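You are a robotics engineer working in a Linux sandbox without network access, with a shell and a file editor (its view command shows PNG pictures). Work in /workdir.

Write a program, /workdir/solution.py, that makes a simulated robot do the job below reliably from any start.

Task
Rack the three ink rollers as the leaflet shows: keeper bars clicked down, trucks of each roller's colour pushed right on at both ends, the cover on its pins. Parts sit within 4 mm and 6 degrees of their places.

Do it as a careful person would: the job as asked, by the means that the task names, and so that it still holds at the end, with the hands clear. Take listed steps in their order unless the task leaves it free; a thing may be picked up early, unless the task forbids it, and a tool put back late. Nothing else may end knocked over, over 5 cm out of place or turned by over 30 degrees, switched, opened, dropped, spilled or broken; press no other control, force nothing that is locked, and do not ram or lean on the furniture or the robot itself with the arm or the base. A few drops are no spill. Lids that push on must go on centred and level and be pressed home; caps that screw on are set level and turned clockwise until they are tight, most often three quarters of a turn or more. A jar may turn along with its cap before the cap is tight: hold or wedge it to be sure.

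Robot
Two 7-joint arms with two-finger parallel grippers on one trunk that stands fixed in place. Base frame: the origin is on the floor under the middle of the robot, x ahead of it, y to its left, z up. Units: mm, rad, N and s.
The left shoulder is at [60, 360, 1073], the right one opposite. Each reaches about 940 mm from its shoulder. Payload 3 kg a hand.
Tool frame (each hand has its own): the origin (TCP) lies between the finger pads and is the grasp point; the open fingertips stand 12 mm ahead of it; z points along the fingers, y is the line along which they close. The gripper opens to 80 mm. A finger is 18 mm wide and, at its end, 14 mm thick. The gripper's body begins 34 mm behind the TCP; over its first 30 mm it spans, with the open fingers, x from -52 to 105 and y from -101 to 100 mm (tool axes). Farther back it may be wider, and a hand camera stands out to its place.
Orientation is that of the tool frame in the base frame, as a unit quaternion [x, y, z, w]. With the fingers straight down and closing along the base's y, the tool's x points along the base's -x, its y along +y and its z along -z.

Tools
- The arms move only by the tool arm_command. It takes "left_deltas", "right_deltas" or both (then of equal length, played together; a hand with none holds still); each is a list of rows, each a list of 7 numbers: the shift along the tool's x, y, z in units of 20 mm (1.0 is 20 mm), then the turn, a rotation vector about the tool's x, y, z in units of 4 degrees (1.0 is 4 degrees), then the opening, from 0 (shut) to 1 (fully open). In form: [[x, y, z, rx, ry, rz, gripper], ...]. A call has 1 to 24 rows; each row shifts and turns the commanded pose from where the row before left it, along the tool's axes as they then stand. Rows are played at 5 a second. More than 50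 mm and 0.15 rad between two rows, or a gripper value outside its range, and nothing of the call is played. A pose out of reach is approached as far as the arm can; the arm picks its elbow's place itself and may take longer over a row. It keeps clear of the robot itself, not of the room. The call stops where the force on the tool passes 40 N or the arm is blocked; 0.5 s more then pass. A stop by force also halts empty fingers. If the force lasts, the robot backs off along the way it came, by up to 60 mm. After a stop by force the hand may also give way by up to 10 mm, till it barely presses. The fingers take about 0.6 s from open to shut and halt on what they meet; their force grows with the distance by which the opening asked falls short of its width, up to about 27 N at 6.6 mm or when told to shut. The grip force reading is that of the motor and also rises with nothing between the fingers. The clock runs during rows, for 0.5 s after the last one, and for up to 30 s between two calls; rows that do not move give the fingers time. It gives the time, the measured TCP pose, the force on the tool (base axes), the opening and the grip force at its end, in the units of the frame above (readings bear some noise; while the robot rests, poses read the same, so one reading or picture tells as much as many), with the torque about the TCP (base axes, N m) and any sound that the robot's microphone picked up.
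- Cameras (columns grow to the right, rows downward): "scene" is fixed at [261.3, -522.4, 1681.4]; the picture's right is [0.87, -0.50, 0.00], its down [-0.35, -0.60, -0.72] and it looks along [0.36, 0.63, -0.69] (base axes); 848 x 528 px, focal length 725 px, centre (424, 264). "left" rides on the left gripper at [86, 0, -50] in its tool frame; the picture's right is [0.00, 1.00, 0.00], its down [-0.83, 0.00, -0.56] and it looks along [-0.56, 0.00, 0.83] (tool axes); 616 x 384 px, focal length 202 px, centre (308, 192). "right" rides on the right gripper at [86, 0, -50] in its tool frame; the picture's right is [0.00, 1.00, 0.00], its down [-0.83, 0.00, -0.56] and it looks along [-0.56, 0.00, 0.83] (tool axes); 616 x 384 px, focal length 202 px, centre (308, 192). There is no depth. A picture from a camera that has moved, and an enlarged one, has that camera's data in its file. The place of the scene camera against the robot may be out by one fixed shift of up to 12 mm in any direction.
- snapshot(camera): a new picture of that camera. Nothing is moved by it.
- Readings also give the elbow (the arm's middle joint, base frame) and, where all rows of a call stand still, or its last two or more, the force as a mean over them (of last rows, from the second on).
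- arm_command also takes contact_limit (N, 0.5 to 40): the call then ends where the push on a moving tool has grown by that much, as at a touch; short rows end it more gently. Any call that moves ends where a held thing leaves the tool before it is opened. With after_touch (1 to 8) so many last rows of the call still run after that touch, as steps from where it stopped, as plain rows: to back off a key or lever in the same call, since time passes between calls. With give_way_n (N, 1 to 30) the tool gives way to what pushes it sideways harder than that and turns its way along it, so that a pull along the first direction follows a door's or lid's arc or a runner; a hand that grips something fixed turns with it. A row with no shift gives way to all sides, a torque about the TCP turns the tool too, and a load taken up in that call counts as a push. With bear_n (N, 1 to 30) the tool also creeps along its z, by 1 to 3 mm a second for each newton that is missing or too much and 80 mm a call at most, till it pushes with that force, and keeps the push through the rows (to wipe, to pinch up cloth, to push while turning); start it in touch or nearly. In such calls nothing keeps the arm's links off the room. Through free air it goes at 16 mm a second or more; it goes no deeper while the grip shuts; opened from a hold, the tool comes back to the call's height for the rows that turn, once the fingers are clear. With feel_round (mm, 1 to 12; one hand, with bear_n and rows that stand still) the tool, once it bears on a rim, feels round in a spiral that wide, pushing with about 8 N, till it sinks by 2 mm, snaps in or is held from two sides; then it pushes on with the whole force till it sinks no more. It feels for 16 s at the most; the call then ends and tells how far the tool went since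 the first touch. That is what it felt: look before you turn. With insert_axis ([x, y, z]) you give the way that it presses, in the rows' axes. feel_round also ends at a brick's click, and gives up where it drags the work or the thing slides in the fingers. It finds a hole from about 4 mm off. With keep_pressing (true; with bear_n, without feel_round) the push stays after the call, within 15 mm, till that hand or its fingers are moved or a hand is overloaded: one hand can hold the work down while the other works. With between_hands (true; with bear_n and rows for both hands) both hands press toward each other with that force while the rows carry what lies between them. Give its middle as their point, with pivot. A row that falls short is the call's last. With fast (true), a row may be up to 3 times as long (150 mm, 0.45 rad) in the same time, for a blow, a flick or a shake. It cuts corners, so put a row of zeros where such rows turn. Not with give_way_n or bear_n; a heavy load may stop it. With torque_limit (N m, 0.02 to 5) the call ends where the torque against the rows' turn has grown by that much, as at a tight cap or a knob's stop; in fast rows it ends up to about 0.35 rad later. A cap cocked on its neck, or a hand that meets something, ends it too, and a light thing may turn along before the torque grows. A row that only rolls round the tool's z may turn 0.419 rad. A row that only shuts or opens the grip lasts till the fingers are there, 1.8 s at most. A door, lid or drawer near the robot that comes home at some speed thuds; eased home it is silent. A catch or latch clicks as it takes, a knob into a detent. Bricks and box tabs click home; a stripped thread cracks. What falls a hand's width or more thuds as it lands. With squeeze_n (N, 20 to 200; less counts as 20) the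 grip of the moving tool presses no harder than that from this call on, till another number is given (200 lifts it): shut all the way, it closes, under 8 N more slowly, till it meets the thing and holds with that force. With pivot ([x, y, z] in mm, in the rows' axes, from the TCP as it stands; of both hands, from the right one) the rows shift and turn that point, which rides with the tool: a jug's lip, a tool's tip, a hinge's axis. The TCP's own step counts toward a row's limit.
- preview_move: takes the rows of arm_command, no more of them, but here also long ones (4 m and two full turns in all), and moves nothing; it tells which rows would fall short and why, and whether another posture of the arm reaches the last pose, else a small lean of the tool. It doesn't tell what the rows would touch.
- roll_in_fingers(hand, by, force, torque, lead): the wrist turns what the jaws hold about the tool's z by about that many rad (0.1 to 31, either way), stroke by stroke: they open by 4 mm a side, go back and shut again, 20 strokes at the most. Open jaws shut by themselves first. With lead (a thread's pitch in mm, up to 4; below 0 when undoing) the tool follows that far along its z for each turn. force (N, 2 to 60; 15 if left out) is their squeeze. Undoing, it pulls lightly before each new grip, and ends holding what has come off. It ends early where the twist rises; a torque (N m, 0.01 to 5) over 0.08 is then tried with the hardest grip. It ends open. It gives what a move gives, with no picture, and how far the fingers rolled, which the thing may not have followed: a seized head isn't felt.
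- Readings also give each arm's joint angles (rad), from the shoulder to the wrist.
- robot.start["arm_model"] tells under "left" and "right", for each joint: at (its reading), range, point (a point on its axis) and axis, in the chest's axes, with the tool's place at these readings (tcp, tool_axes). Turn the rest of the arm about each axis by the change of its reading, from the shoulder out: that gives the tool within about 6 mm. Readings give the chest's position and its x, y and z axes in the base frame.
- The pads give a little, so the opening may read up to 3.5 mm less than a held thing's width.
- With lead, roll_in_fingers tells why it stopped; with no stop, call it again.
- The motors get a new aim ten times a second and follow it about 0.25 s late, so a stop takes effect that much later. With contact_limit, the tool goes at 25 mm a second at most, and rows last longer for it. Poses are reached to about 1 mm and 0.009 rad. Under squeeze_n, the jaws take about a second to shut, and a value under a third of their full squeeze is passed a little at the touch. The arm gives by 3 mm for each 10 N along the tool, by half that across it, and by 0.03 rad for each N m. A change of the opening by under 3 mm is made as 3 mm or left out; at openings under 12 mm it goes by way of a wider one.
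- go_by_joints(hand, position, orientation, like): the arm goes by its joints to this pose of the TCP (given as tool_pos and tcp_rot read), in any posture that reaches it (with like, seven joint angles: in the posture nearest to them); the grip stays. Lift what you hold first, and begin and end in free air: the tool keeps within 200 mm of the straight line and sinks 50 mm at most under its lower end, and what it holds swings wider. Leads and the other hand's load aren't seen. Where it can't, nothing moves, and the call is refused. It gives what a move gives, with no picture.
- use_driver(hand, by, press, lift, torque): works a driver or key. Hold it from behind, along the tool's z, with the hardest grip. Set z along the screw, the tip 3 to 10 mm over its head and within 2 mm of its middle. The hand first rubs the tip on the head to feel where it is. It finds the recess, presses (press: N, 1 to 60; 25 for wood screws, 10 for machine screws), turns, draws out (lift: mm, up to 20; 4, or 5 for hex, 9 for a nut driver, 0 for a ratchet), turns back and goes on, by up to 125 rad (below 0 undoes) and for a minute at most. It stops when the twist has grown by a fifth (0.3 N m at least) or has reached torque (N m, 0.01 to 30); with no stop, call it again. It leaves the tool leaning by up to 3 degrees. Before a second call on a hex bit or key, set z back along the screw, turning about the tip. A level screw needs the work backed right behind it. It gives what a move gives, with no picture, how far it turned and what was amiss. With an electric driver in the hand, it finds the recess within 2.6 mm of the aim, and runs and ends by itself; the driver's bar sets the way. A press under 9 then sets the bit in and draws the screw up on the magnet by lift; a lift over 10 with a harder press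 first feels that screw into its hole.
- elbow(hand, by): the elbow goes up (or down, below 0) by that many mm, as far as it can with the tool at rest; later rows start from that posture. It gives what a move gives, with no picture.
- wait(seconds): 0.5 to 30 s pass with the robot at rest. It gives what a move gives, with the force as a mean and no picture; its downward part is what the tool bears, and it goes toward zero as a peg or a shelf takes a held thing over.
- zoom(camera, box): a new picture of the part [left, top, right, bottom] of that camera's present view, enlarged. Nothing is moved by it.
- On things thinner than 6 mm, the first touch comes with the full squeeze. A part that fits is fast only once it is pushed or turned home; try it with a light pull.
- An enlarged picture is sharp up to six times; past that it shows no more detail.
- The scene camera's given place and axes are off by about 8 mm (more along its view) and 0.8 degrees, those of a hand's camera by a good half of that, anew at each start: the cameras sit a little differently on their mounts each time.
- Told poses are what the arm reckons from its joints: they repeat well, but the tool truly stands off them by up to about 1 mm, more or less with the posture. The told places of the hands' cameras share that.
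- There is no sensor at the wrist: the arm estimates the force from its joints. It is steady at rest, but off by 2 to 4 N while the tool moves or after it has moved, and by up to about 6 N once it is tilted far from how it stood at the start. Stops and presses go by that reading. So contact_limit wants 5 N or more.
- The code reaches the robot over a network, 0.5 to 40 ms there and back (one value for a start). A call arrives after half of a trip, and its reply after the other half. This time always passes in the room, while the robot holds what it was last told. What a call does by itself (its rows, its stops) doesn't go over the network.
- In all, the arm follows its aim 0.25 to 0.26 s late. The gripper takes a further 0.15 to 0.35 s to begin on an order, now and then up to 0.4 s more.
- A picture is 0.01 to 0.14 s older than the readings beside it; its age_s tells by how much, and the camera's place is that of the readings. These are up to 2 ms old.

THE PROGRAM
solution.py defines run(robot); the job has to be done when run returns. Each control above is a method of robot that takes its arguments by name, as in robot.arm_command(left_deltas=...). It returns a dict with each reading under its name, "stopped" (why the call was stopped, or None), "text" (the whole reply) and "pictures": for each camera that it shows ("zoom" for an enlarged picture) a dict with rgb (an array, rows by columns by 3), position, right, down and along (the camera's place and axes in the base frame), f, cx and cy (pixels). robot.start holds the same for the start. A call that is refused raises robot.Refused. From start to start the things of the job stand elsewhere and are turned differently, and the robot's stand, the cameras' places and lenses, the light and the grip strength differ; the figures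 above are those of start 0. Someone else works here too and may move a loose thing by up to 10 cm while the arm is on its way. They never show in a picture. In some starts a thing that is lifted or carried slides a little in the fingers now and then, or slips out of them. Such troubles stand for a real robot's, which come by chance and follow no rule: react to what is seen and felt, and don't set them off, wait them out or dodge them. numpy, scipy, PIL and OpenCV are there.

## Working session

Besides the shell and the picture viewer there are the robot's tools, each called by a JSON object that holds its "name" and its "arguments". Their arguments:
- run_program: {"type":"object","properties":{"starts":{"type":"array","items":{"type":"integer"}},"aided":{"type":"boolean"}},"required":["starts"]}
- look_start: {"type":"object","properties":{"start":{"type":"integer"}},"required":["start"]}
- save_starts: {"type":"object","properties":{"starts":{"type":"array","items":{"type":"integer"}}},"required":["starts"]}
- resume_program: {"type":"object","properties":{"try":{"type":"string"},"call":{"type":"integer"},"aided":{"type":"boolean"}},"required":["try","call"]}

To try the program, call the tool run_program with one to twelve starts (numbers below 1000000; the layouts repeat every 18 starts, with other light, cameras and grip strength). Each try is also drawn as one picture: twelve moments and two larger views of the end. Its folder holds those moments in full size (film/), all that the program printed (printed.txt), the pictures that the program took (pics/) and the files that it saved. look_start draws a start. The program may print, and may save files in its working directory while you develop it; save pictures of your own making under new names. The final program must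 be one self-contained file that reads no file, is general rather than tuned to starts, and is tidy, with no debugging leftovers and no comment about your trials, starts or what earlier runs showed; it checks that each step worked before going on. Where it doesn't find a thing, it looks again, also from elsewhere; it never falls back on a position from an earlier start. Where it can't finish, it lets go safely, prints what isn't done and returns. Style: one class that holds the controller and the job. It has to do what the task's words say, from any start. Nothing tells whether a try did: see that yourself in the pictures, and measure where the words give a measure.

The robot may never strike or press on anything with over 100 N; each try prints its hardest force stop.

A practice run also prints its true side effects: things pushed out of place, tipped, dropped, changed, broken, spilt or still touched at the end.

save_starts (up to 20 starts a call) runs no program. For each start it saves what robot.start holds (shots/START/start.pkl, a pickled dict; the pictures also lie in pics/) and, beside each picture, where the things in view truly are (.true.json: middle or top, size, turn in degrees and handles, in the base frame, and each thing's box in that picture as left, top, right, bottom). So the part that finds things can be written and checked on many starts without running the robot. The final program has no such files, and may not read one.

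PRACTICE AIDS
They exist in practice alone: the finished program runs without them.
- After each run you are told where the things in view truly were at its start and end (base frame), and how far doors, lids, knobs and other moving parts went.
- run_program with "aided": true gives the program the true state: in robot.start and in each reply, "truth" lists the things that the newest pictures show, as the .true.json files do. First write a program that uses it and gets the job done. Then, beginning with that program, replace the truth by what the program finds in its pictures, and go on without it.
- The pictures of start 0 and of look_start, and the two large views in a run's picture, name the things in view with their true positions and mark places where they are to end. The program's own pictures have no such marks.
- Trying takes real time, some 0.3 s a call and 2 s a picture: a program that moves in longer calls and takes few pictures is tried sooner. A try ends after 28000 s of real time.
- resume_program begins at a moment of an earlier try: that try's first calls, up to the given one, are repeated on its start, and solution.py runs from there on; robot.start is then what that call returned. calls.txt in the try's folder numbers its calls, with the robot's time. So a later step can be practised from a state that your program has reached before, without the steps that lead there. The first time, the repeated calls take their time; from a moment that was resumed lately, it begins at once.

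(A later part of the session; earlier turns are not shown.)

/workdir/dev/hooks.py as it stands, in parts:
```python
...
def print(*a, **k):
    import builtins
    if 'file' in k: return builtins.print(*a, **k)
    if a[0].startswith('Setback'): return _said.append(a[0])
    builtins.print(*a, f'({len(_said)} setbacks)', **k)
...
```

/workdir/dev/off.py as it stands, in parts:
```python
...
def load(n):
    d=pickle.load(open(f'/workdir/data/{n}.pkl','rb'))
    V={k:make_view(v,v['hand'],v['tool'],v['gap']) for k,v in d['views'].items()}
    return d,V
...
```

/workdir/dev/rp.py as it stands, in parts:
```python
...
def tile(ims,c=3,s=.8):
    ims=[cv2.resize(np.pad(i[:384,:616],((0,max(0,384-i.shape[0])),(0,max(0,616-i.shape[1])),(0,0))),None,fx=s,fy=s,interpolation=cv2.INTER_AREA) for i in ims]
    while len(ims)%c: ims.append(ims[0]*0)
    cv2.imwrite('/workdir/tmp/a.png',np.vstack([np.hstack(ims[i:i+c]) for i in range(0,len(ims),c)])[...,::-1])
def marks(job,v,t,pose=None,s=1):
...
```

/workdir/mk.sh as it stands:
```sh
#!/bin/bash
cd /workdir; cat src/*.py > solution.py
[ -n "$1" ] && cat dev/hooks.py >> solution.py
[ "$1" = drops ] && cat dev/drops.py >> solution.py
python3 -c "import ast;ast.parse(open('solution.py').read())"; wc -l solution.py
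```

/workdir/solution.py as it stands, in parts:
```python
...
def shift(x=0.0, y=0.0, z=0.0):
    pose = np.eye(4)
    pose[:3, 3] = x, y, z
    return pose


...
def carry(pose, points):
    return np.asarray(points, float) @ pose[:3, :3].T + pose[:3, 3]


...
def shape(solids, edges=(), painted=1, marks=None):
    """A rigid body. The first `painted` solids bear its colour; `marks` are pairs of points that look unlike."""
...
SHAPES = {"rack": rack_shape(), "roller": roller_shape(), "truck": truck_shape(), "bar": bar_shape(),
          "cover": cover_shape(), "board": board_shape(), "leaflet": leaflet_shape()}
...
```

{"name": "run_program", "arguments": {"starts": [310,311,312,313,314,315,316,317,318,319,320,321], "aided": false}}

```text
start 310: the program ran to its end; ended at 858 s after 555 calls; force stops 0; side effects: none; picture: runs/048_start310/film.png
truly, at the start (base frame, mm): black ink roller middle [647.0, 484.0, 773.0], turned 0.0 degrees; black roller truck middle [692.0, 61.0, 766.0], turned 58.0 degrees; black roller truck middle [774.0, -65.0, 766.0], turned -90.0 degrees; red ink roller middle [647.0, 424.0, 773.0], turned 0.0 degrees; red roller truck middle [721.0, -65.0, 766.0], turned -90.0 degrees; red roller truck middle [774.0, -115.0, 766.0], turned -90.0 degrees; blue ink roller middle [647.0, 544.0, 773.0], turned 0.0 degrees; blue roller truck middle [721.0, -115.0, 766.0], turned -90.0 degrees; blue roller truck middle [761.0, 86.0, 766.0], turned 162.0 degrees; dust cover middle [592.0, -70.0, 774.0], turned -90.0 degrees; keeper bar middle [732.0, 210.0, 762.0], turned 0.0 degrees; keeper bar middle [790.0, 265.0, 759.0], turned 71.0 degrees; roller rack middle [602.0, 210.0, 789.0], turned -90.0 degrees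; roller board middle [647.0, 210.0, 757.0], turned -90.0 degrees
truly, at the end (base frame, mm): black ink roller middle [546.0, 211.0, 808.0], turned -90.0 degrees; black roller truck middle [547.0, 307.0, 807.0], turned -90.0 degrees; black roller truck middle [546.0, 112.0, 807.0], turned -90.0 degrees; red ink roller middle [602.0, 210.0, 808.0], turned -90.0 degrees; red roller truck middle [602.0, 307.0, 807.0], turned -90.0 degrees; red roller truck middle [602.0, 112.0, 807.0], turned -90.0 degrees; blue ink roller middle [658.0, 210.0, 808.0], turned -90.0 degrees; blue roller truck middle [658.0, 307.0, 807.0], turned -90.0 degrees; blue roller truck middle [658.0, 112.0, 807.0], turned 90.0 degrees; dust cover middle [603.0, 210.0, 844.0], turned -90.0 degrees; keeper bar middle [602.0, 293.0, 829.0], turned 90.0 degrees; keeper bar middle [602.0, 126.0, 829.0], turned -90.0 degrees; roller rack middle [602.0, 210.0, 789.0], turned -90.0 degrees
Setback: the bar slipped out of the fingers.
The rollers are racked and covered.

start 311: the program ran to its end; ended at 660 s after 458 calls; force stops 0; side effects: none; picture: runs/048_start311/film.png
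truly, at the start (base frame, mm): black ink roller middle [647.0, 434.0, 773.0], turned 0.0 degrees; black roller truck middle [701.0, 37.0, 766.0], turned 163.0 degrees; black roller truck middle [774.0, -115.0, 766.0], turned -90.0 degrees; red ink roller middle [647.0, 374.0, 773.0], turned 0.0 degrees; red roller truck middle [721.0, -115.0, 766.0], turned -90.0 degrees; red roller truck middle [774.0, -165.0, 766.0], turned -90.0 degrees; blue ink roller middle [647.0, 494.0, 773.0], turned 0.0 degrees; blue roller truck middle [721.0, -165.0, 766.0], turned -90.0 degrees; blue roller truck middle [766.0, -9.0, 766.0], turned -64.0 degrees; dust cover middle [592.0, -120.0, 774.0], turned -90.0 degrees; keeper bar middle [732.0, 160.0, 762.0], turned 0.0 degrees; keeper bar middle [777.0, 160.0, 762.0], turned 0.0 degrees; roller rack middle [602.0, 160.0, 789.0], turned -90.0 degrees; roller board middle [647.0, 160.0, 757.0], turned -90.0 degrees; roller leaflet middle [922.0, 183.0, 873.0], turned -89.0 degrees
truly, at the end (base frame, mm): black ink roller middle [546.0, 161.0, 808.0], turned -90.0 degrees; black roller truck middle [546.0, 257.0, 807.0], turned -90.0 degrees; black roller truck middle [546.0, 62.0, 807.0], turned -90.0 degrees; red ink roller middle [603.0, 161.0, 808.0], turned -90.0 degrees; red roller truck middle [602.0, 257.0, 807.0], turned -90.0 degrees; red roller truck middle [603.0, 62.0, 807.0], turned -90.0 degrees; blue ink roller middle [658.0, 161.0, 808.0], turned -90.0 degrees; blue roller truck middle [658.0, 62.0, 807.0], turned -90.0 degrees; blue roller truck middle [658.0, 257.0, 807.0], turned -90.0 degrees; dust cover middle [602.0, 160.0, 844.0], turned -90.0 degrees; keeper bar middle [602.0, 243.0, 829.0], turned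 90.0 degrees; keeper bar middle [602.0, 76.0, 829.0], turned -90.0 degrees; roller rack middle [602.0, 160.0, 789.0], turned -90.0 degrees
The rollers are racked and covered.

start 312: the program ran to its end; ended at 733 s after 497 calls; force stops 0; side effects: none; picture: runs/048_start312/film.png
truly, at the start (base frame, mm): black ink roller middle [647.0, 434.0, 773.0], turned 0.0 degrees; black roller truck middle [753.0, -3.0, 766.0], turned 174.0 degrees; black roller truck middle [775.0, -128.0, 767.0], turned -149.0 degrees; red ink roller middle [647.0, 374.0, 773.0], turned 0.0 degrees; red roller truck middle [722.0, -101.0, 766.0], turned 20.0 degrees; red roller truck middle [776.0, -165.0, 766.0], turned -90.0 degrees; blue ink roller middle [647.0, 494.0, 773.0], turned 0.0 degrees; blue roller truck middle [723.0, -165.0, 766.0], turned -90.0 degrees; blue roller truck middle [787.0, -12.0, 766.0], turned 30.0 degrees; dust cover middle [592.0, -120.0, 774.0], turned -90.0 degrees; keeper bar middle [732.0, 160.0, 762.0], turned 0.0 degrees; keeper bar middle [777.0, 160.0, 762.0], turned 0.0 degrees; roller rack middle [602.0, 160.0, 789.0], turned -90.0 degrees; roller board middle [647.0, 160.0, 757.0], turned -90.0 degrees; roller leaflet middle [926.0, 83.0, 873.0], turned -91.0 degrees
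truly, at the end (base frame, mm): black ink roller middle [546.0, 161.0, 808.0], turned -90.0 degrees; black roller truck middle [546.0, 257.0, 807.0], turned 90.0 degrees; black roller truck middle [546.0, 62.0, 807.0], turned -90.0 degrees; red ink roller middle [602.0, 160.0, 808.0], turned -90.0 degrees; red roller truck middle [602.0, 257.0, 807.0], turned -90.0 degrees; red roller truck middle [602.0, 62.0, 807.0], turned 90.0 degrees; blue ink roller middle [658.0, 160.0, 808.0], turned -90.0 degrees; blue roller truck middle [658.0, 62.0, 807.0], turned -90.0 degrees; blue roller truck middle [658.0, 257.0, 807.0], turned 90.0 degrees; dust cover middle [602.0, 160.0, 844.0], turned -90.0 degrees; keeper bar middle [602.0, 243.0, 829.0], turned 90.0 degrees; keeper bar middle [602.0, 76.0, 829.0], turned -90.0 degrees; roller rack middle [602.0, 160.0, 789.0], turned -90.0 degrees
The rollers are racked and covered.

start 313: the program ran to its end; ended at 870 s after 545 calls; force stops 0; side effects: none; picture: runs/048_start313/film.png
truly, at the start (base frame, mm): black ink roller middle [697.0, 484.0, 773.0], turned 0.0 degrees; black roller truck middle [799.0, 4.0, 767.0], turned 124.0 degrees; black roller truck middle [825.0, -65.0, 766.0], turned -90.0 degrees; red ink roller middle [697.0, 424.0, 773.0], turned 0.0 degrees; red roller truck middle [747.0, -62.0, 766.0], turned -171.0 degrees; red roller truck middle [825.0, -115.0, 766.0], turned -90.0 degrees; blue ink roller middle [697.0, 544.0, 773.0], turned 0.0 degrees; blue roller truck middle [772.0, -115.0, 766.0], turned -90.0 degrees; blue roller truck middle [834.0, 66.0, 766.0], turned 97.0 degrees; dust cover middle [642.0, -70.0, 774.0], turned -90.0 degrees;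 keeper bar middle [782.0, 210.0, 762.0], turned 0.0 degrees; keeper bar middle [830.0, 292.0, 759.0], turned 89.0 degrees; roller rack middle [652.0, 210.0, 789.0], turned -90.0 degrees; roller board middle [697.0, 210.0, 757.0], turned -90.0 degrees
truly, at the end (base frame, mm): black ink roller middle [597.0, 211.0, 808.0], turned -90.0 degrees; black roller truck middle [597.0, 113.0, 807.0], turned -90.0 degrees; black roller truck middle [597.0, 308.0, 807.0], turned -90.0 degrees; red ink roller middle [653.0, 211.0, 808.0], turned -90.0 degrees; red roller truck middle [652.0, 308.0, 807.0], turned 90.0 degrees; red roller truck middle [653.0, 113.0, 807.0], turned -90.0 degrees; blue ink roller middle [709.0, 210.0, 808.0], turned -90.0 degrees; blue roller truck middle [709.0, 308.0, 807.0], turned 90.0 degrees; blue roller truck middle [709.0, 113.0, 807.0], turned 90.0 degrees; dust cover middle [652.0, 210.0, 844.0], turned -90.0 degrees; keeper bar middle [653.0, 294.0, 829.0], turned 90.0 degrees; keeper bar middle [653.0, 127.0, 829.0], turned -90.0 degrees; roller rack middle [653.0, 210.0, 789.0], turned -90.0 degrees
The rollers are racked and covered.

start 314: the program ran to its end; ended at 828 s after 533 calls; force stops 1, the hardest at 40 N; side effects: none; picture: runs/048_start314/film.png
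truly, at the start (base frame, mm): black ink roller middle [647.0, 434.0, 773.0], turned 0.0 degrees; black roller truck middle [705.0, 6.0, 766.0], turned 114.0 degrees; black roller truck middle [774.0, -115.0, 766.0], turned -90.0 degrees; red ink roller middle [647.0, 374.0, 773.0], turned 0.0 degrees; red roller truck middle [721.0, -115.0, 766.0], turned -90.0 degrees; red roller truck middle [774.0, -165.0, 766.0], turned -90.0 degrees; blue ink roller middle [647.0, 494.0, 773.0], turned 0.0 degrees; blue roller truck middle [721.0, -165.0, 766.0], turned -90.0 degrees; blue roller truck middle [758.0, 20.0, 766.0], turned 73.0 degrees; dust cover middle [592.0, -120.0, 774.0], turned -90.0 degrees; keeper bar middle [732.0, 160.0, 762.0], turned 0.0 degrees; keeper bar middle [777.0, 160.0, 762.0], turned 0.0 degrees; roller rack middle [602.0, 160.0, 789.0], turned -90.0 degrees; roller board middle [647.0, 160.0, 757.0], turned -90.0 degrees; roller leaflet middle [918.0, 168.0, 873.0], turned -90.0 degrees
truly, at the end (base frame, mm): black ink roller middle [546.0, 161.0, 808.0], turned -90.0 degrees; black roller truck middle [546.0, 62.0, 807.0], turned 90.0 degrees; black roller truck middle [546.0, 257.0, 807.0], turned 90.0 degrees; red ink roller middle [602.0, 161.0, 808.0], turned -90.0 degrees; red roller truck middle [602.0, 257.0, 807.0], turned -90.0 degrees; red roller truck middle [602.0, 62.0, 807.0], turned -90.0 degrees; blue ink roller middle [658.0, 161.0, 808.0], turned -90.0 degrees; blue roller truck middle [658.0, 258.0, 807.0], turned 90.0 degrees; blue roller truck middle [658.0, 62.0, 807.0], turned -90.0 degrees; dust cover middle [602.0, 161.0, 844.0], turned -90.0 degrees; keeper bar middle [602.0, 243.0, 829.0], turned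 90.0 degrees; keeper bar middle [602.0, 76.0, 829.0], turned -90.0 degrees; roller rack middle [602.0, 160.0, 789.0], turned -90.0 degrees
The rollers are racked and covered.

start 315: the program ran to its end; ended at 672 s after 469 calls; force stops 0; side effects: none; picture: runs/048_start315/film.png
truly, at the start (base frame, mm): black ink roller middle [647.0, 434.0, 773.0], turned 0.0 degrees; black roller truck middle [733.0, 10.0, 766.0], turned -16.0 degrees; black roller truck middle [774.0, -115.0, 766.0], turned -90.0 degrees; red ink roller middle [647.0, 374.0, 773.0], turned 0.0 degrees; red roller truck middle [721.0, -115.0, 766.0], turned -90.0 degrees; red roller truck middle [774.0, -165.0, 766.0], turned -90.0 degrees; blue ink roller middle [647.0, 494.0, 773.0], turned 0.0 degrees; blue roller truck middle [721.0, -165.0, 766.0], turned -90.0 degrees; blue roller truck middle [773.0, -31.0, 766.0], turned -27.0 degrees; dust cover middle [592.0, -120.0, 774.0], turned -90.0 degrees; keeper bar middle [732.0, 160.0, 762.0], turned 0.0 degrees; keeper bar middle [777.0, 160.0, 762.0], turned 0.0 degrees; roller rack middle [602.0, 160.0, 789.0], turned -90.0 degrees; roller board middle [647.0, 160.0, 757.0], turned -90.0 degrees
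truly, at the end (base frame, mm): black ink roller middle [546.0, 162.0, 808.0], turned -90.0 degrees; black roller truck middle [546.0, 258.0, 807.0], turned -90.0 degrees; black roller truck middle [546.0, 63.0, 807.0], turned -90.0 degrees; red ink roller middle [602.0, 162.0, 808.0], turned -90.0 degrees; red roller truck middle [602.0, 258.0, 807.0], turned -90.0 degrees; red roller truck middle [602.0, 63.0, 807.0], turned -90.0 degrees; blue ink roller middle [658.0, 162.0, 808.0], turned -90.0 degrees; blue roller truck middle [659.0, 63.0, 807.0], turned -90.0 degrees; blue roller truck middle [658.0, 258.0, 807.0], turned -90.0 degrees; dust cover middle [601.0, 160.0, 844.0], turned -90.0 degrees; keeper bar middle [602.0, 244.0, 829.0], turned 90.0 degrees; keeper bar middle [602.0, 77.0, 829.0], turned -90.0 degrees; roller rack middle [602.0, 160.0, 789.0], turned -90.0 degrees
The rollers are racked and covered.

start 316: the program ran to its end; ended at 848 s after 550 calls; force stops 0; side effects: none; picture: runs/048_start316/film.png
truly, at the start (base frame, mm): black ink roller middle [647.0, 434.0, 773.0], turned 0.0 degrees; black roller truck middle [747.0, 35.0, 766.0], turned 24.0 degrees; black roller truck middle [776.0, -115.0, 766.0], turned -90.0 degrees; red ink roller middle [647.0, 374.0, 773.0], turned 0.0 degrees; red roller truck middle [723.0, -115.0, 766.0], turned -90.0 degrees; red roller truck middle [774.0, -153.0, 766.0], turned -91.0 degrees; blue ink roller middle [647.0, 494.0, 773.0], turned 0.0 degrees; blue roller truck middle [723.0, -165.0, 766.0], turned -90.0 degrees; blue roller truck middle [776.0, -65.0, 766.0], turned -90.0 degrees; dust cover middle [592.0, -120.0, 774.0], turned -90.0 degrees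; keeper bar middle [732.0, 160.0, 762.0], turned 0.0 degrees; keeper bar middle [777.0, 160.0, 762.0], turned 0.0 degrees; roller rack middle [602.0, 160.0, 789.0], turned -90.0 degrees; roller board middle [647.0, 160.0, 757.0], turned -90.0 degrees
truly, at the end (base frame, mm): black ink roller middle [547.0, 162.0, 808.0], turned -90.0 degrees; black roller truck middle [546.0, 258.0, 807.0], turned 90.0 degrees; black roller truck middle [547.0, 63.0, 807.0], turned -90.0 degrees; red ink roller middle [603.0, 161.0, 808.0], turned -90.0 degrees; red roller truck middle [602.0, 258.0, 807.0], turned -90.0 degrees; red roller truck middle [603.0, 63.0, 807.0], turned 90.0 degrees; blue ink roller middle [658.0, 161.0, 808.0], turned -90.0 degrees; blue roller truck middle [659.0, 258.0, 807.0], turned 90.0 degrees; blue roller truck middle [658.0, 63.0, 807.0], turned -90.0 degrees; dust cover middle [603.0, 161.0, 844.0], turned -90.0 degrees; keeper bar middle [602.0, 244.0, 829.0], turned 90.0 degrees; keeper bar middle [603.0, 77.0, 829.0], turned -90.0 degrees; roller rack middle [603.0, 160.0, 789.0], turned -90.0 degrees
Setback: the truck slipped out of the fingers.
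Setback: the truck slipped out of the fingers.
The rollers are racked and covered.

start 317: the program ran to its end; ended at 774 s after 509 calls; force stops 0; side effects: none; picture: runs/048_start317/film.png
truly, at the start (base frame, mm): black ink roller middle [647.0, 434.0, 773.0], turned 0.0 degrees; black roller truck middle [729.0, 12.0, 766.0], turned 149.0 degrees; black roller truck middle [774.0, -115.0, 766.0], turned -90.0 degrees; red ink roller middle [647.0, 374.0, 773.0], turned 0.0 degrees; red roller truck middle [722.0, -101.0, 766.0], turned 23.0 degrees; red roller truck middle [776.0, -165.0, 766.0], turned -90.0 degrees; blue ink roller middle [647.0, 494.0, 773.0], turned 0.0 degrees; blue roller truck middle [721.0, -165.0, 766.0], turned -90.0 degrees; blue roller truck middle [769.0, 7.0, 766.0], turned 10.0 degrees; dust cover middle [592.0, -120.0, 774.0], turned -90.0 degrees; keeper bar middle [729.0, 229.0, 759.0], turned 71.0 degrees; keeper bar middle [777.0, 160.0, 762.0], turned 0.0 degrees; roller rack middle [602.0, 160.0, 789.0], turned -90.0 degrees; roller board middle [647.0, 160.0, 757.0], turned -90.0 degrees
truly, at the end (base frame, mm): black ink roller middle [546.0, 160.0, 808.0], turned -90.0 degrees; black roller truck middle [546.0, 258.0, 807.0], turned -90.0 degrees; black roller truck middle [547.0, 63.0, 807.0], turned -90.0 degrees; red ink roller middle [602.0, 161.0, 808.0], turned -90.0 degrees; red roller truck middle [602.0, 258.0, 807.0], turned -90.0 degrees; red roller truck middle [602.0, 63.0, 807.0], turned -90.0 degrees; blue ink roller middle [658.0, 160.0, 808.0], turned -90.0 degrees; blue roller truck middle [658.0, 63.0, 807.0], turned -90.0 degrees; blue roller truck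 middle [658.0, 258.0, 807.0], turned -90.0 degrees; dust cover middle [602.0, 160.0, 844.0], turned -90.0 degrees; keeper bar middle [602.0, 77.0, 829.0], turned -90.0 degrees; keeper bar middle [602.0, 244.0, 829.0], turned -90.0 degrees; roller rack middle [602.0, 160.0, 789.0], turned -90.0 degrees
The rollers are racked and covered.

start 318: the program ran to its end; ended at 653 s after 450 calls; force stops 0; side effects: none; picture: runs/048_start318/film.png
truly, at the start (base frame, mm): black ink roller middle [647.0, 434.0, 773.0], turned 0.0 degrees; black roller truck middle [721.0, -65.0, 766.0], turned -90.0 degrees; black roller truck middle [774.0, -115.0, 766.0], turned -90.0 degrees; red ink roller middle [647.0, 374.0, 773.0], turned 0.0 degrees; red roller truck middle [721.0, -115.0, 766.0], turned -90.0 degrees; red roller truck middle [774.0, -165.0, 766.0], turned -90.0 degrees; blue ink roller middle [647.0, 494.0, 773.0], turned 0.0 degrees; blue roller truck middle [721.0, -165.0, 766.0], turned -90.0 degrees; blue roller truck middle [759.0, -10.0, 766.0], turned 60.0 degrees; dust cover middle [592.0, -120.0, 774.0], turned -90.0 degrees; keeper bar middle [732.0, 160.0, 762.0], turned 0.0 degrees; keeper bar middle [777.0, 160.0, 762.0], turned 0.0 degrees; roller rack middle [602.0, 160.0, 789.0], turned -90.0 degrees; roller board middle [647.0, 160.0, 757.0], turned -90.0 degrees; roller leaflet middle [924.0, 174.0, 873.0], turned -89.0 degrees
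truly, at the end (base frame, mm): black ink roller middle [547.0, 161.0, 808.0], turned -90.0 degrees; black roller truck middle [547.0, 257.0, 807.0], turned -90.0 degrees; black roller truck middle [547.0, 62.0, 807.0], turned -90.0 degrees; red ink roller middle [603.0, 160.0, 808.0], turned -90.0 degrees; red roller truck middle [603.0, 257.0, 807.0], turned -90.0 degrees; red roller truck middle [603.0, 62.0, 807.0], turned -90.0 degrees; blue ink roller middle [659.0, 161.0, 808.0], turned -90.0 degrees; blue roller truck middle [660.0, 62.0, 807.0], turned -90.0 degrees; blue roller truck middle [659.0, 258.0, 807.0], turned -90.0 degrees; dust cover middle [602.0, 159.0, 844.0], turned -90.0 degrees; keeper bar middle [603.0, 243.0, 829.0], turned -90.0 degrees; keeper bar middle [603.0, 76.0, 829.0], turned -90.0 degrees; roller rack middle [603.0, 160.0, 789.0], turned -90.0 degrees
Setback: the bar isn't where it was.
The rollers are racked and covered.

start 319: the program ran to its end; ended at 880 s after 556 calls; force stops 0; side effects: none; picture: runs/048_start319/film.png
truly, at the start (base frame, mm): black ink roller middle [647.0, 434.0, 773.0], turned 0.0 degrees; black roller truck middle [747.0, -33.0, 766.0], turned 91.0 degrees; black roller truck middle [775.0, -74.0, 767.0], turned -31.0 degrees; red ink roller middle [647.0, 374.0, 773.0], turned 0.0 degrees; red roller truck middle [723.0, -115.0, 766.0], turned -90.0 degrees; red roller truck middle [776.0, -165.0, 766.0], turned -90.0 degrees; blue ink roller middle [647.0, 494.0, 773.0], turned 0.0 degrees; blue roller truck middle [723.0, -165.0, 766.0], turned -90.0 degrees; blue roller truck middle [792.0, -14.0, 766.0], turned -170.0 degrees; dust cover middle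 [592.0, -120.0, 774.0], turned -90.0 degrees; keeper bar middle [732.0, 160.0, 762.0], turned 0.0 degrees; keeper bar middle [764.0, 194.0, 759.0], turned 171.0 degrees; roller rack middle [602.0, 160.0, 789.0], turned -90.0 degrees; roller board middle [647.0, 160.0, 757.0], turned -90.0 degrees
truly, at the end (base frame, mm): black ink roller middle [546.0, 161.0, 808.0], turned -90.0 degrees; black roller truck middle [546.0, 257.0, 807.0], turned 90.0 degrees; black roller truck middle [546.0, 62.0, 807.0], turned 90.0 degrees; red ink roller middle [602.0, 160.0, 808.0], turned -90.0 degrees; red roller truck middle [603.0, 257.0, 807.0], turned -90.0 degrees; red roller truck middle [602.0, 62.0, 807.0], turned -90.0 degrees; blue ink roller middle [658.0, 161.0, 808.0], turned -90.0 degrees; blue roller truck middle [658.0, 62.0, 807.0], turned 90.0 degrees; blue roller truck middle [658.0, 258.0, 807.0], turned 90.0 degrees; dust cover middle [603.0, 160.0, 844.0], turned -90.0 degrees; keeper bar middle [602.0, 243.0, 829.0], turned 90.0 degrees; keeper bar middle [602.0, 76.0, 829.0], turned -90.0 degrees; roller rack middle [602.0, 160.0, 789.0], turned -90.0 degrees
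Setback: the bar isn't where it was.
Setback: the bar slipped out of the fingers.
Setback: the truck slipped out of the fingers.
The rollers are racked and covered.

start 320: the program ran to its end; ended at 720 s after 481 calls; force stops 0; side effects: none; picture: runs/048_start320/film.png
truly, at the start (base frame, mm): black ink roller middle [647.0, 434.0, 773.0], turned 0.0 degrees; black roller truck middle [724.0, -34.0, 766.0], turned 124.0 degrees; black roller truck middle [774.0, -115.0, 766.0], turned -90.0 degrees; red ink roller middle [647.0, 374.0, 773.0], turned 0.0 degrees; red roller truck middle [721.0, -115.0, 766.0], turned -90.0 degrees; red roller truck middle [774.0, -165.0, 766.0], turned -90.0 degrees; blue ink roller middle [647.0, 494.0, 773.0], turned 0.0 degrees; blue roller truck middle [721.0, -165.0, 766.0], turned -90.0 degrees; blue roller truck middle [751.0, 41.0, 766.0], turned -171.0 degrees; dust cover middle [592.0, -120.0, 774.0], turned -90.0 degrees; keeper bar middle [732.0, 160.0, 762.0], turned 0.0 degrees; keeper bar middle [777.0, 160.0, 762.0], turned 0.0 degrees; roller rack middle [602.0, 160.0, 789.0], turned -90.0 degrees; roller board middle [647.0, 160.0, 757.0], turned -90.0 degrees; roller leaflet middle [920.0, 168.0, 873.0], turned -91.0 degrees
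truly, at the end (base frame, mm): black ink roller middle [546.0, 161.0, 808.0], turned -90.0 degrees; black roller truck middle [546.0, 257.0, 807.0], turned -90.0 degrees; black roller truck middle [546.0, 62.0, 807.0], turned -90.0 degrees; red ink roller middle [602.0, 160.0, 808.0], turned -90.0 degrees; red roller truck middle [602.0, 258.0, 807.0], turned -90.0 degrees; red roller truck middle [602.0, 62.0, 807.0], turned -90.0 degrees; blue ink roller middle [658.0, 161.0, 808.0], turned -90.0 degrees; blue roller truck middle [657.0, 62.0, 807.0], turned -90.0 degrees; blue roller truck middle [658.0, 258.0, 807.0], turned 90.0 degrees; dust cover middle [601.0, 160.0, 844.0], turned -90.0 degrees; keeper bar middle [602.0, 243.0, 829.0], turned 90.0 degrees; keeper bar middle [602.0, 76.0, 829.0], turned -90.0 degrees; roller rack middle [602.0, 160.0, 789.0], turned -90.0 degrees
Setback: the fingers didn't get hold of the bar.
Setback: the bar isn't where it was.
The rollers are racked and covered.

start 321: the program ran to its end; ended at 643 s after 450 calls; force stops 0; side effects: none; picture: runs/048_start321/film.png
truly, at the start (base frame, mm): black ink roller middle [647.0, 434.0, 773.0], turned 0.0 degrees; black roller truck middle [732.0, 8.0, 766.0], turned 104.0 degrees; black roller truck middle [774.0, -115.0, 766.0], turned -90.0 degrees; red ink roller middle [647.0, 374.0, 773.0], turned 0.0 degrees; red roller truck middle [721.0, -115.0, 766.0], turned -90.0 degrees; red roller truck middle [774.0, -165.0, 766.0], turned -90.0 degrees; blue ink roller middle [647.0, 494.0, 773.0], turned 0.0 degrees; blue roller truck middle [721.0, -165.0, 766.0], turned -90.0 degrees; blue roller truck middle [777.0, 14.0, 766.0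], turned 16.0 degrees; dust cover middle [592.0, -120.0, 774.0], turned -90.0 degrees; keeper bar middle [732.0, 160.0, 762.0], turned 0.0 degrees; keeper bar middle [777.0, 160.0, 762.0], turned 0.0 degrees; roller rack middle [602.0, 160.0, 789.0], turned -90.0 degrees; roller board middle [647.0, 160.0, 757.0], turned -90.0 degrees
truly, at the end (base frame, mm): black ink roller middle [541.0, 143.0, 808.0], turned -88.0 degrees; black roller truck middle [537.0, 241.0, 807.0], turned 92.0 degrees; black roller truck middle [545.0, 46.0, 807.0], turned -88.0 degrees; red ink roller middle [597.0, 144.0, 808.0], turned -88.0 degrees; red roller truck middle [594.0, 243.0, 807.0], turned -88.0 degrees; red roller truck middle [601.0, 48.0, 807.0], turned -88.0 degrees; blue ink roller middle [654.0, 147.0, 808.0], turned -88.0 degrees; blue roller truck middle [658.0, 50.0, 807.0], turned -88.0 degrees; blue roller truck middle [650.0, 245.0, 807.0], turned -88.0 degrees; dust cover middle [598.0, 146.0, 844.0], turned -88.0 degrees; keeper bar middle [594.0, 229.0, 829.0], turned 92.0 degrees; keeper bar middle [601.0, 62.0, 829.0], turned -88.0 degrees
The rollers are racked and covered.
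```

View /workdir/runs/048_start321/film.png

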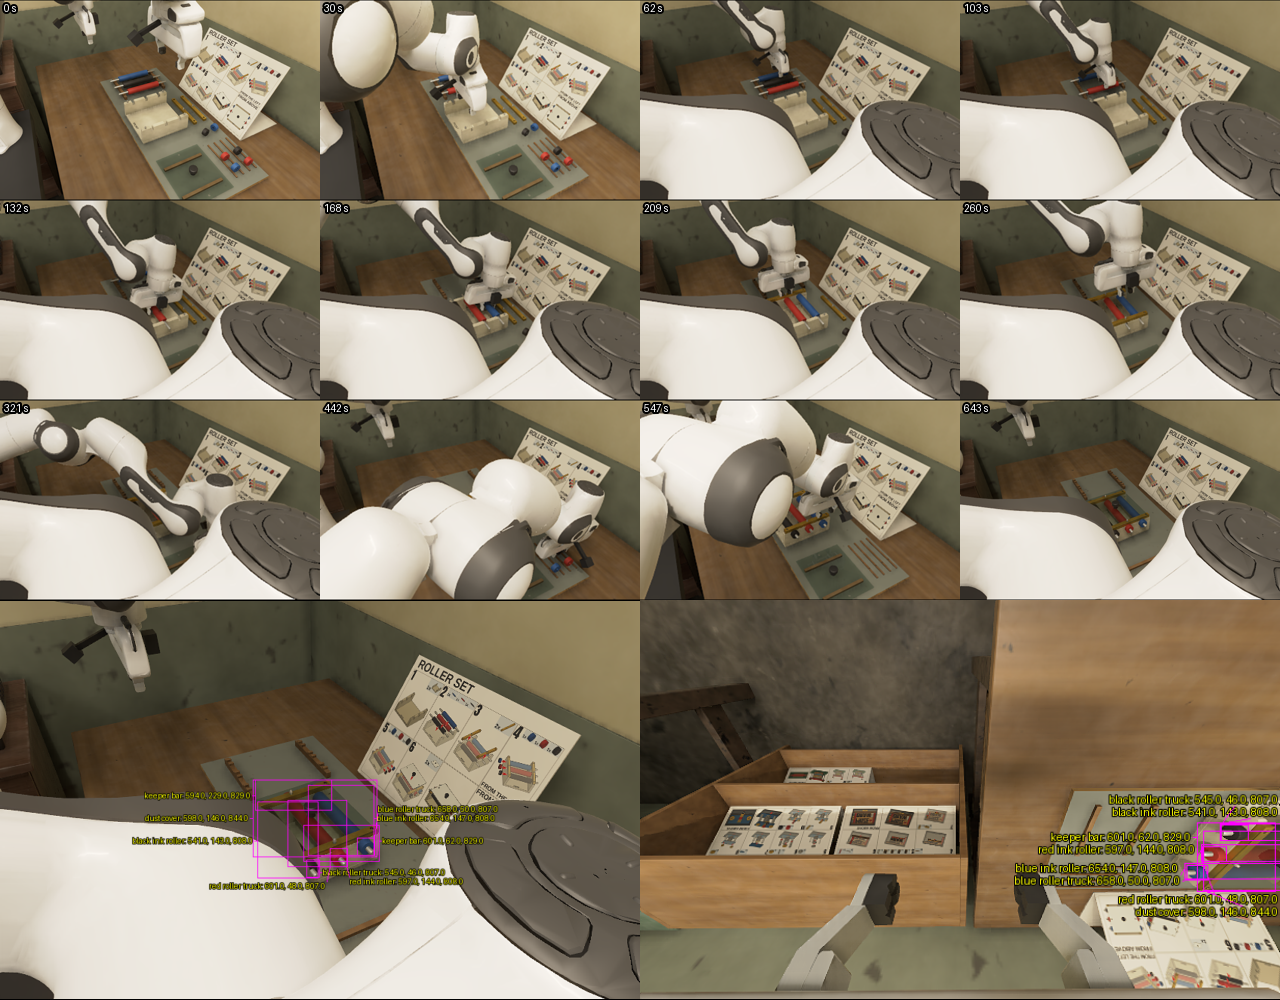

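```bash
cd /workdir && ls runs/048_start321 runs/048_start321/film; ls runs/048_start321/pics | wc -l; head -c 1500 runs/048_start321/calls.txt; echo; grep -n -i "stopped\|passed" runs/048_start314/calls.txt | cut -c1-260 | head -20
```

```text
runs/048_start321:
calls.txt
film
film.png
pics
printed.txt
solution.py

runs/048_start321/film:
00_0s.png
01_30s.png
02_62s.png
03_103s.png
04_132s.png
05_168s.png
06_209s.png
07_260s.png
08_321s.png
09_442s.png
10_547s.png
11_643s.png
162
1 3.6 s arm_command
2 6.1 s arm_command
3 6.1 s zoom
4 8.5 s arm_command
5 8.5 s zoom
6 8.5 s zoom
7 12.7 s arm_command
8 12.7 s zoom
9 12.7 s zoom
10 16.0 s arm_command
11 16.0 s zoom
12 21.9 s arm_command
13 23.4 s arm_command
14 23.4 s zoom
15 26.4 s arm_command
16 30.1 s arm_command
17 30.1 s zoom
18 30.1 s zoom
19 34.1 s arm_command
20 34.1 s zoom
21 34.1 s zoom
22 34.4 s zoom
23 35.9 s arm_command
24 39.5 s arm_command
25 39.5 s zoom
26 45.3 s arm_command
27 48.4 s arm_command
28 48.5 s zoom
29 54.1 s arm_command
30 54.1 s zoom
31 62.4 s arm_command
32 62.4 s zoom
33 63.1 s preview_move
34 64.1 s arm_command
35 66.0 s arm_command
36 66.9 s arm_command
37 69.6 s arm_command
38 71.3 s arm_command
39 72.9 s arm_command
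40 77.7 s arm_command
41 77.7 s zoom
42 77.7 s zoom
43 78.7 s arm_command
44 80.4 s arm_command
45 81.3 s arm_command
46 82.3 s arm_command
47 85.6 s arm_command
48 86.5 s arm_command
49 88.2 s arm_command
50 90.1 s arm_command
51 91.8 s arm_command
52 91.8 s zoom
53 93.5 s arm_command
54 97.8 s arm_command
55 97.8 s zoom
56 98.4 s preview_move
57 99.8 s arm_command
58 101.5 s arm_command
59 102.5 s arm_command
60 103.4 s arm_command
61 104.3 s arm_command
62 105.2 s arm_command
63 106.1 s arm_command
64 107.0 s arm_command
65 109.6 s arm_command
66 111.1 s arm_command
67 112.7 s arm_command
68 117.6 s arm_command
69 117.6 s zoom
70 117.7 s zoom
71 118.7 s arm_command
72 120.4 s arm_command
73 121.3 s arm_command
74 122.2 s arm_command
75 123.2 s arm_command
```

```bash
cd /workdir && ls runs/048_start321/pics | head -170 | tr '\n' ' '; echo; cat runs/048_start321/pics/$(ls runs/048_start321/pics | grep json | sed -n 30p); python3 - <<'E'
from PIL import Image, ImageDraw
import glob
fs=sorted(glob.glob('runs/048_start321/film/*.png'))
print(Image.open(fs[0]).size)
E
```

```text
000_left.json 000_left.png 000_right.json 000_right.png 000_scene.json 000_scene.png 004_zoom.json 004_zoom.png 006_zoom.json 006_zoom.png 007_zoom.json 007_zoom.png 010_zoom.json 010_zoom.png 011_zoom.json 011_zoom.png 013_zoom.json 013_zoom.png 017_zoom.json 017_zoom.png 021_zoom.json 021_zoom.png 022_zoom.json 022_zoom.png 024_zoom.json 024_zoom.png 025_zoom.json 025_zoom.png 026_zoom.json 026_zoom.png 030_zoom.json 030_zoom.png 034_zoom.json 034_zoom.png 037_zoom.json 037_zoom.png 040_zoom.json 040_zoom.png 051_zoom.json 051_zoom.png 052_zoom.json 052_zoom.png 064_zoom.json 064_zoom.png 068_zoom.json 068_zoom.png 085_zoom.json 085_zoom.png 086_zoom.json 086_zoom.png 102_zoom.json 102_zoom.png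 106_zoom.json 106_zoom.png 118_zoom.json 118_zoom.png 119_zoom.json 119_zoom.png 131_zoom.json 131_zoom.png 135_zoom.json 135_zoom.png 146_zoom.json 146_zoom.png 147_zoom.json 147_zoom.png 161_zoom.json 161_zoom.png 164_zoom.json 164_zoom.png 182_zoom.json 182_zoom.png 183_zoom.json 183_zoom.png 198_zoom.json 198_zoom.png 202_zoom.json 202_zoom.png 216_zoom.json 216_zoom.png 217_zoom.json 217_zoom.png 228_zoom.json 228_zoom.png 235_zoom.json 235_zoom.png 239_zoom.json 239_zoom.png 252_zoom.json 252_zoom.png 253_zoom.json 253_zoom.png 266_zoom.json 266_zoom.png 274_zoom.json 274_zoom.png 276_zoom.json 276_zoom.png 279_zoom.json 279_zoom.png 288_zoom.json 288_zoom.png 291_zoom.json 291_zoom.png 306_zoom.json 306_zoom.png 307_zoom.json 307_zoom.png 319_zoom.json 319_zoom.png 330_zoom.json 330_zoom.png 334_zoom.json 334_zoom.png 346_zoom.json 346_zoom.png 347_zoom.json 347_zoom.png 357_zoom.json 357_zoom.png 369_zoom.json 369_zoom.png 372_zoom.json 372_zoom.png 382_zoom.json 382_zoom.png 383_zoom.json 383_zoom.png 392_zoom.json 392_zoom.png 399_zoom.json 399_zoom.png 403_zoom.json 403_zoom.png 413_zoom.json 413_zoom.png 414_zoom.json 414_zoom.png 427_zoom.json 427_zoom.png 433_zoom.json 433_zoom.png 437_zoom.json 437_zoom.png 442_zoom.json 442_zoom.png 446_zoom.json 446_zoom.png 455_zoom.json 455_zoom.png 458_zoom.json 458_zoom.png 468_zoom.json 468_zoom.png 472_zoom.json 472_zoom.png 483_zoom.json 483_zoom.png 484_zoom.json 484_zoom.png 494_zoom.json 494_zoom.png 
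{"position": [673.5, 247.8, 911.3], "right": [0.9899, 0.0012, -0.1421], "down": [0.0789, -0.8362, 0.5428], "along": [-0.1182, -0.5484, -0.8278], "f": 208.3, "cx": 312.1, "cy": 197.7, "age_s": 0.041}(640, 400)
```

```bash
cd /workdir && cat dev/hooks.py | head -120; cat dev/ev.sh; cat dev/mkres.py
```

```text
# ======== dev hooks
import time as _t
np.set_printoptions(precision=1, suppress=True, linewidth=200)
_J = RollerJob
_LOG = open("log.txt", "w")
def _p(self, *a):
    print(f"[{self.reading.get('time_s', 0):.0f}s cpu{_t.process_time():.0f}]", *a, file=_LOG, flush=True)
def _six(T): return np.r_[T[:3, 3], rotation_of(T)]
_N = [0]
def _draw(self, view, things, tag):
    im = view.rgb.astype('u1').copy()
    for t in things:
        for u in self.trace(view, t, t.pose).spots: cv2.circle(im, (int(u[0] + .5), int(u[1] + .5)), 1, (0, 255, 0), -1)
    _N[0] += 1
    cv2.putText(im, f"{_N[0]} {tag}", (4, 16), 0, .55, (255, 255, 0), 2)
    cv2.imwrite(f"o{_N[0]:03d}_{tag}.jpg", im[..., ::-1])
    import zlib
    open(f"s{_N[0]:03d}_{tag}.pkl", 'wb').write(zlib.compress(self.dump, 1))
    return _N[0]
def _truth(self, t):
    tr = getattr(self, 'truth', None) or []
    c = carry(t.pose, [0, 0, {'cover': 14, 'bar': 10.5, 'rack': 37.5}.get(t.kind, 0)])
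    cand = [c - x['centre'] for x in tr if x['name'].endswith(t.kind) and (t.kind in ('bar', 'cover', 'rack') or t.colour in x['name'])]
    return f"err{min(cand, key=norm)}" if cand else ""
def _wrap(name, after=None, before=None):
    f = getattr(_J, name)
    def g(self, *a, **k):
        if before: before(self, *a)
        try: r = f(self, *a, **k)
        except RuntimeError as e:
            if not getattr(e, 'shown', 0):
                e.shown = 1; _p(self, 'RAISE', name, e)
                if name in ('measure_held', 'measure_rack'): _draw(self, self.last, [self.held or self.rack, self.rack], 'fail')
            raise
        if after: after(self, r, *a)
        return r
    setattr(_J, name, g)
def _look(self, r, *a):
    self.last = r
    import pickle
    v = Record(**{k: x for k, x in vars(r).items() if k not in ('rgb', 'tones')}, png=cv2.imencode('.png', r.rgb.astype('u1'))[1])
    self.dump = pickle.dumps((v, {k: x for k, x in vars(self).items() if k not in ('robot', 'reading', 'last', 'dump')}))
_wrap('look', _look)
def _bf(self, r, *a): self.share = r[1]
_wrap('best_fit', _bf)
_init = _J.__init__
def _init2(self, robot):
    job = self
    class R:
        start = robot.start; Refused = robot.Refused
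        def __getattr__(s, n):
            def call(**k):
                try: r = getattr(robot, n)(**k)
                except robot.Refused as e: _p(job, 'RAISE refused', n, e); raise
                if r.get('truth'): job.truth = r['truth']
                if r.get('stopped') or r.get('heard'): _p(job, '   !', r.get('stopped'), r.get('heard'))
                if n == 'go_by_joints': _p(job, '   unwound', np.array(r[k['hand'] + '_joint angles']))
                if n == 'preview_move' and 'every row is' not in r['text']: _p(job, '   preview', r['text'][:300])
                return r
            return call
    _init(self, R())
_J.__init__ = _init2
_wrap('find_rack', lambda s, r: _p(s, 'rack', _six(s.rack.pose), _truth(s, s.rack)))
_wrap('calibrate', lambda s, r, h: _p(s, 'cal', h, _six(inv(MOUNT) @ s.mount[h]), _six(s.rack.pose), _truth(s, s.rack)))
_wrap('read_leaflet', lambda s, r: _p(s, 'leaflet', r, s.share))
def _rf(s, r, v):
    n = _draw(s, v, [t for t in s.things if t.state == 'loose'], 'see')
    _p(s, 'see', n, *[f"{t.colour} {t.kind} {carry(inv(s.rack.pose), t.pose[:3, 3])} {_truth(s, t)};" for t in r])
_wrap('refresh', _rf)
def _ch(s, r, *a):
    tl = [p @ r.grasp.pose for p in (r.start, r.goal)]
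    _p(s, 'plan', r.part.colour, r.part.kind, r.hand, 'final' if r.final else 'stage', f"cost {r.cost:.1f} g{[g is r.grasp for g in GRASPS[r.part.kind]].index(True)}",
       *[f"{t[:3, 3]} yaw {s.heading(r.hand, t)[0]:.0f} tilt {angle(-UP, t[:3, 2]):.0f}" for t in tl])
_wrap('choose', _ch)
_wrap('pinch', lambda s, r, h, *a: _p(s, 'pinched', s.gap(h)))
_wrap('measure_held', lambda s, r: _p(s, 'held', _draw(s, s.last, [s.held], 'held'), f"{s.share:.2f}", _six(s.held.grip @ s.held.grasp.pose), _truth(s, s.held)))
_wrap('measure_rack', lambda s, r, h, *a: _p(s, 'rack', _draw(s, s.last, [s.rack], 'rack'), f"{s.share:.2f} moved {r:.1f}", _truth(s, s.rack)))
_wrap('drive_home', lambda s, r, t: _p(s, 'drive', t.name, r, (s.held.pose - s.rack.pose @ t.seat)[:3, 3], s.reading[s.held.hand + '_force']))
_wrap('offset_from_seat', lambda s, r, t: _p(s, 'offset', _draw(s, s.last, [t.thing], 'seat'), f"{s.share:.2f}", None if r is None else _six(r), _truth(s, t.thing)))
_wrap('put_down', lambda s, r, g: _p(s, 'put down'))
_wrap('travel', lambda s, r, h, p: max(abs(s.reading[h + '_joint angles'][i]) for i in (2, 4)) > .8 and _p(s, '   joints', h, np.array(s.reading[h + '_joint angles'])))
_wrap('lose', before=lambda s, t: _p(s, 'lose', t.colour, t.kind, t.pose[:3, 3]))
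for _n in ('advance', 'move_out', 'get_ready', 'recover', 'press_on', 'survey'): _wrap(_n)
_wrap('run', lambda s, r: print(f"time {s.reading['time_s']:.0f} cpu {_t.process_time():.0f}"))
_said = []
def print(*a, **k):
    import builtins
    if 'file' in k: return builtins.print(*a, **k)
    if a[0].startswith('Setback'): return _said.append(a[0])
    builtins.print(*a, f'({len(_said)} setbacks)', **k)
_wrap('shove', before=lambda s, p: _p(s, 'SHOVE', p.hand, p.reach, carry(inv(s.rack.pose), p.tool[:3, 3]), f"tilt {angle(-UP, p.tool[:3, 2]):.0f}", p.stroke * p.way))
_run0 = run
def run(robot):
    for h in HANDS:
        if h not in robot.start.setdefault('pictures', {}): robot.start['pictures'][h] = robot.snapshot(camera=h)['pictures'][h]
    _run0(robot)
#!/bin/bash
# events of runs
for d in "$@"; do echo "== $d"; grep -E "INJECT|RAISE|left the tool|passed its limit|blocked|\] see [0-9]+ [a-z]|preview" /workdir/runs/${d/_/_start}/log.txt | awk 'NR>3 || !/\] see /' | sed -E 's/ cpu[0-9]+//; s/stopped in row/row/; s/ \(the readings.*//; s/ +/ /g; s/\[ /[/g; s/\.[0-9]//g; s/RAISE/R/; s/slipped out of the fingers/slip/' | grep -v "R [a-z_]* the [a-z]* slip" | cut -c1-${W:-140}; done
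# usage: mkres.py 038_136 49  -> solution.py that goes on from this dump's state
exec(open('/workdir/dev/rp.py').read())
import subprocess,base64
job,v=dump(sys.argv[1],sys.argv[2])
st={k:x for k,x in vars(job).items() if k not in('robot','truth')}
subprocess.run(['./mk.sh','dev'])
open('solution.py','a').write(f'''
def run(robot):
    import pickle,zlib,base64
    for h in HANDS:
        if h not in robot.start.setdefault('pictures', {{}}): robot.start['pictures'][h] = robot.snapshot(camera=h)['pictures'][h]
    job=RollerJob(robot); vars(job).update(pickle.loads(zlib.decompress(base64.b64decode({base64.b64encode(zlib.compress(pickle.dumps(st)))!r}))))
    job.aim={{h:job.tool(h) for h in HANDS}}; robot.start['left_joint angles']=[-0.288,-0.463,0.007,2.651,0.005,0.955,-0.284]; robot.start['right_joint angles']=[-0.279,-0.401,-0.028,2.443,-0.012,1.098,-0.298]; job.reading=robot.wait(seconds=.5); job.shunned=[]; _p(job,[job.reading[h+'_joint angles'] for h in HANDS])
    for task in [t for t in job.tasks if not t.done][:{sys.argv[3] if sys.argv[3:] else 1}]:
        task.tries=0
        print(task.name, job.persist(12, lambda: task.done, job.advance))
''')
```

```bash
cd /workdir && export OMP_NUM_THREADS=1 && cat > dev/rackpath.py <<'E'
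# where the rack stood in each of a clean run's pictures (told camera, so +-3 mm)
import sys, glob, json, re
sys.path.insert(0, '/workdir')
import numpy as np, cv2
import importlib.util
spec = importlib.util.spec_from_file_location('s', '/workdir/runs/048_start321/solution.py'); s = importlib.util.module_from_spec(spec); spec.loader.exec_module(s)
run = sys.argv[1]; picks = sys.argv[2:]
tiles = []
for p in picks:
    f = f'/workdir/runs/{run}/pics/{int(p):03d}_zoom'
    c = json.load(open(f + '.json')); im = cv2.imread(f + '.png')
    R = np.array([c['right'], c['down'], c['along']])
    e = s.carry(s.shift(602, 160, 752), s.SHAPES['rack'].edges[:, :3]); e = e[e[:, 2] > 800]
    q = (e - c['position']) @ R.T
    for u in q[:, :2] / q[:, 2:] * c['f'] + (c['cx'], c['cy']): cv2.circle(im, (int(u[0]), int(u[1])), 1, (0, 255, 0), -1)
    k = min(480 / im.shape[1], 320 / im.shape[0]); im = cv2.resize(im, None, fx=k, fy=k, interpolation=cv2.INTER_AREA)
    t = np.zeros((320, 480, 3), 'u1'); t[:im.shape[0], :im.shape[1]] = im
    cv2.putText(t, p, (4, 20), 0, .7, (0, 255, 255), 2); tiles.append(t)
while len(tiles) % 3: tiles.append(0 * tiles[0])
cv2.imwrite('/workdir/tmp/a.png', np.vstack([np.hstack(tiles[i:i + 3]) for i in range(0, len(tiles), 3)]))
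E
python3 dev/rackpath.py 048_start321 52 147 217 228 253 266 279 307 347 383 414 446
```

```text
(no output)
```

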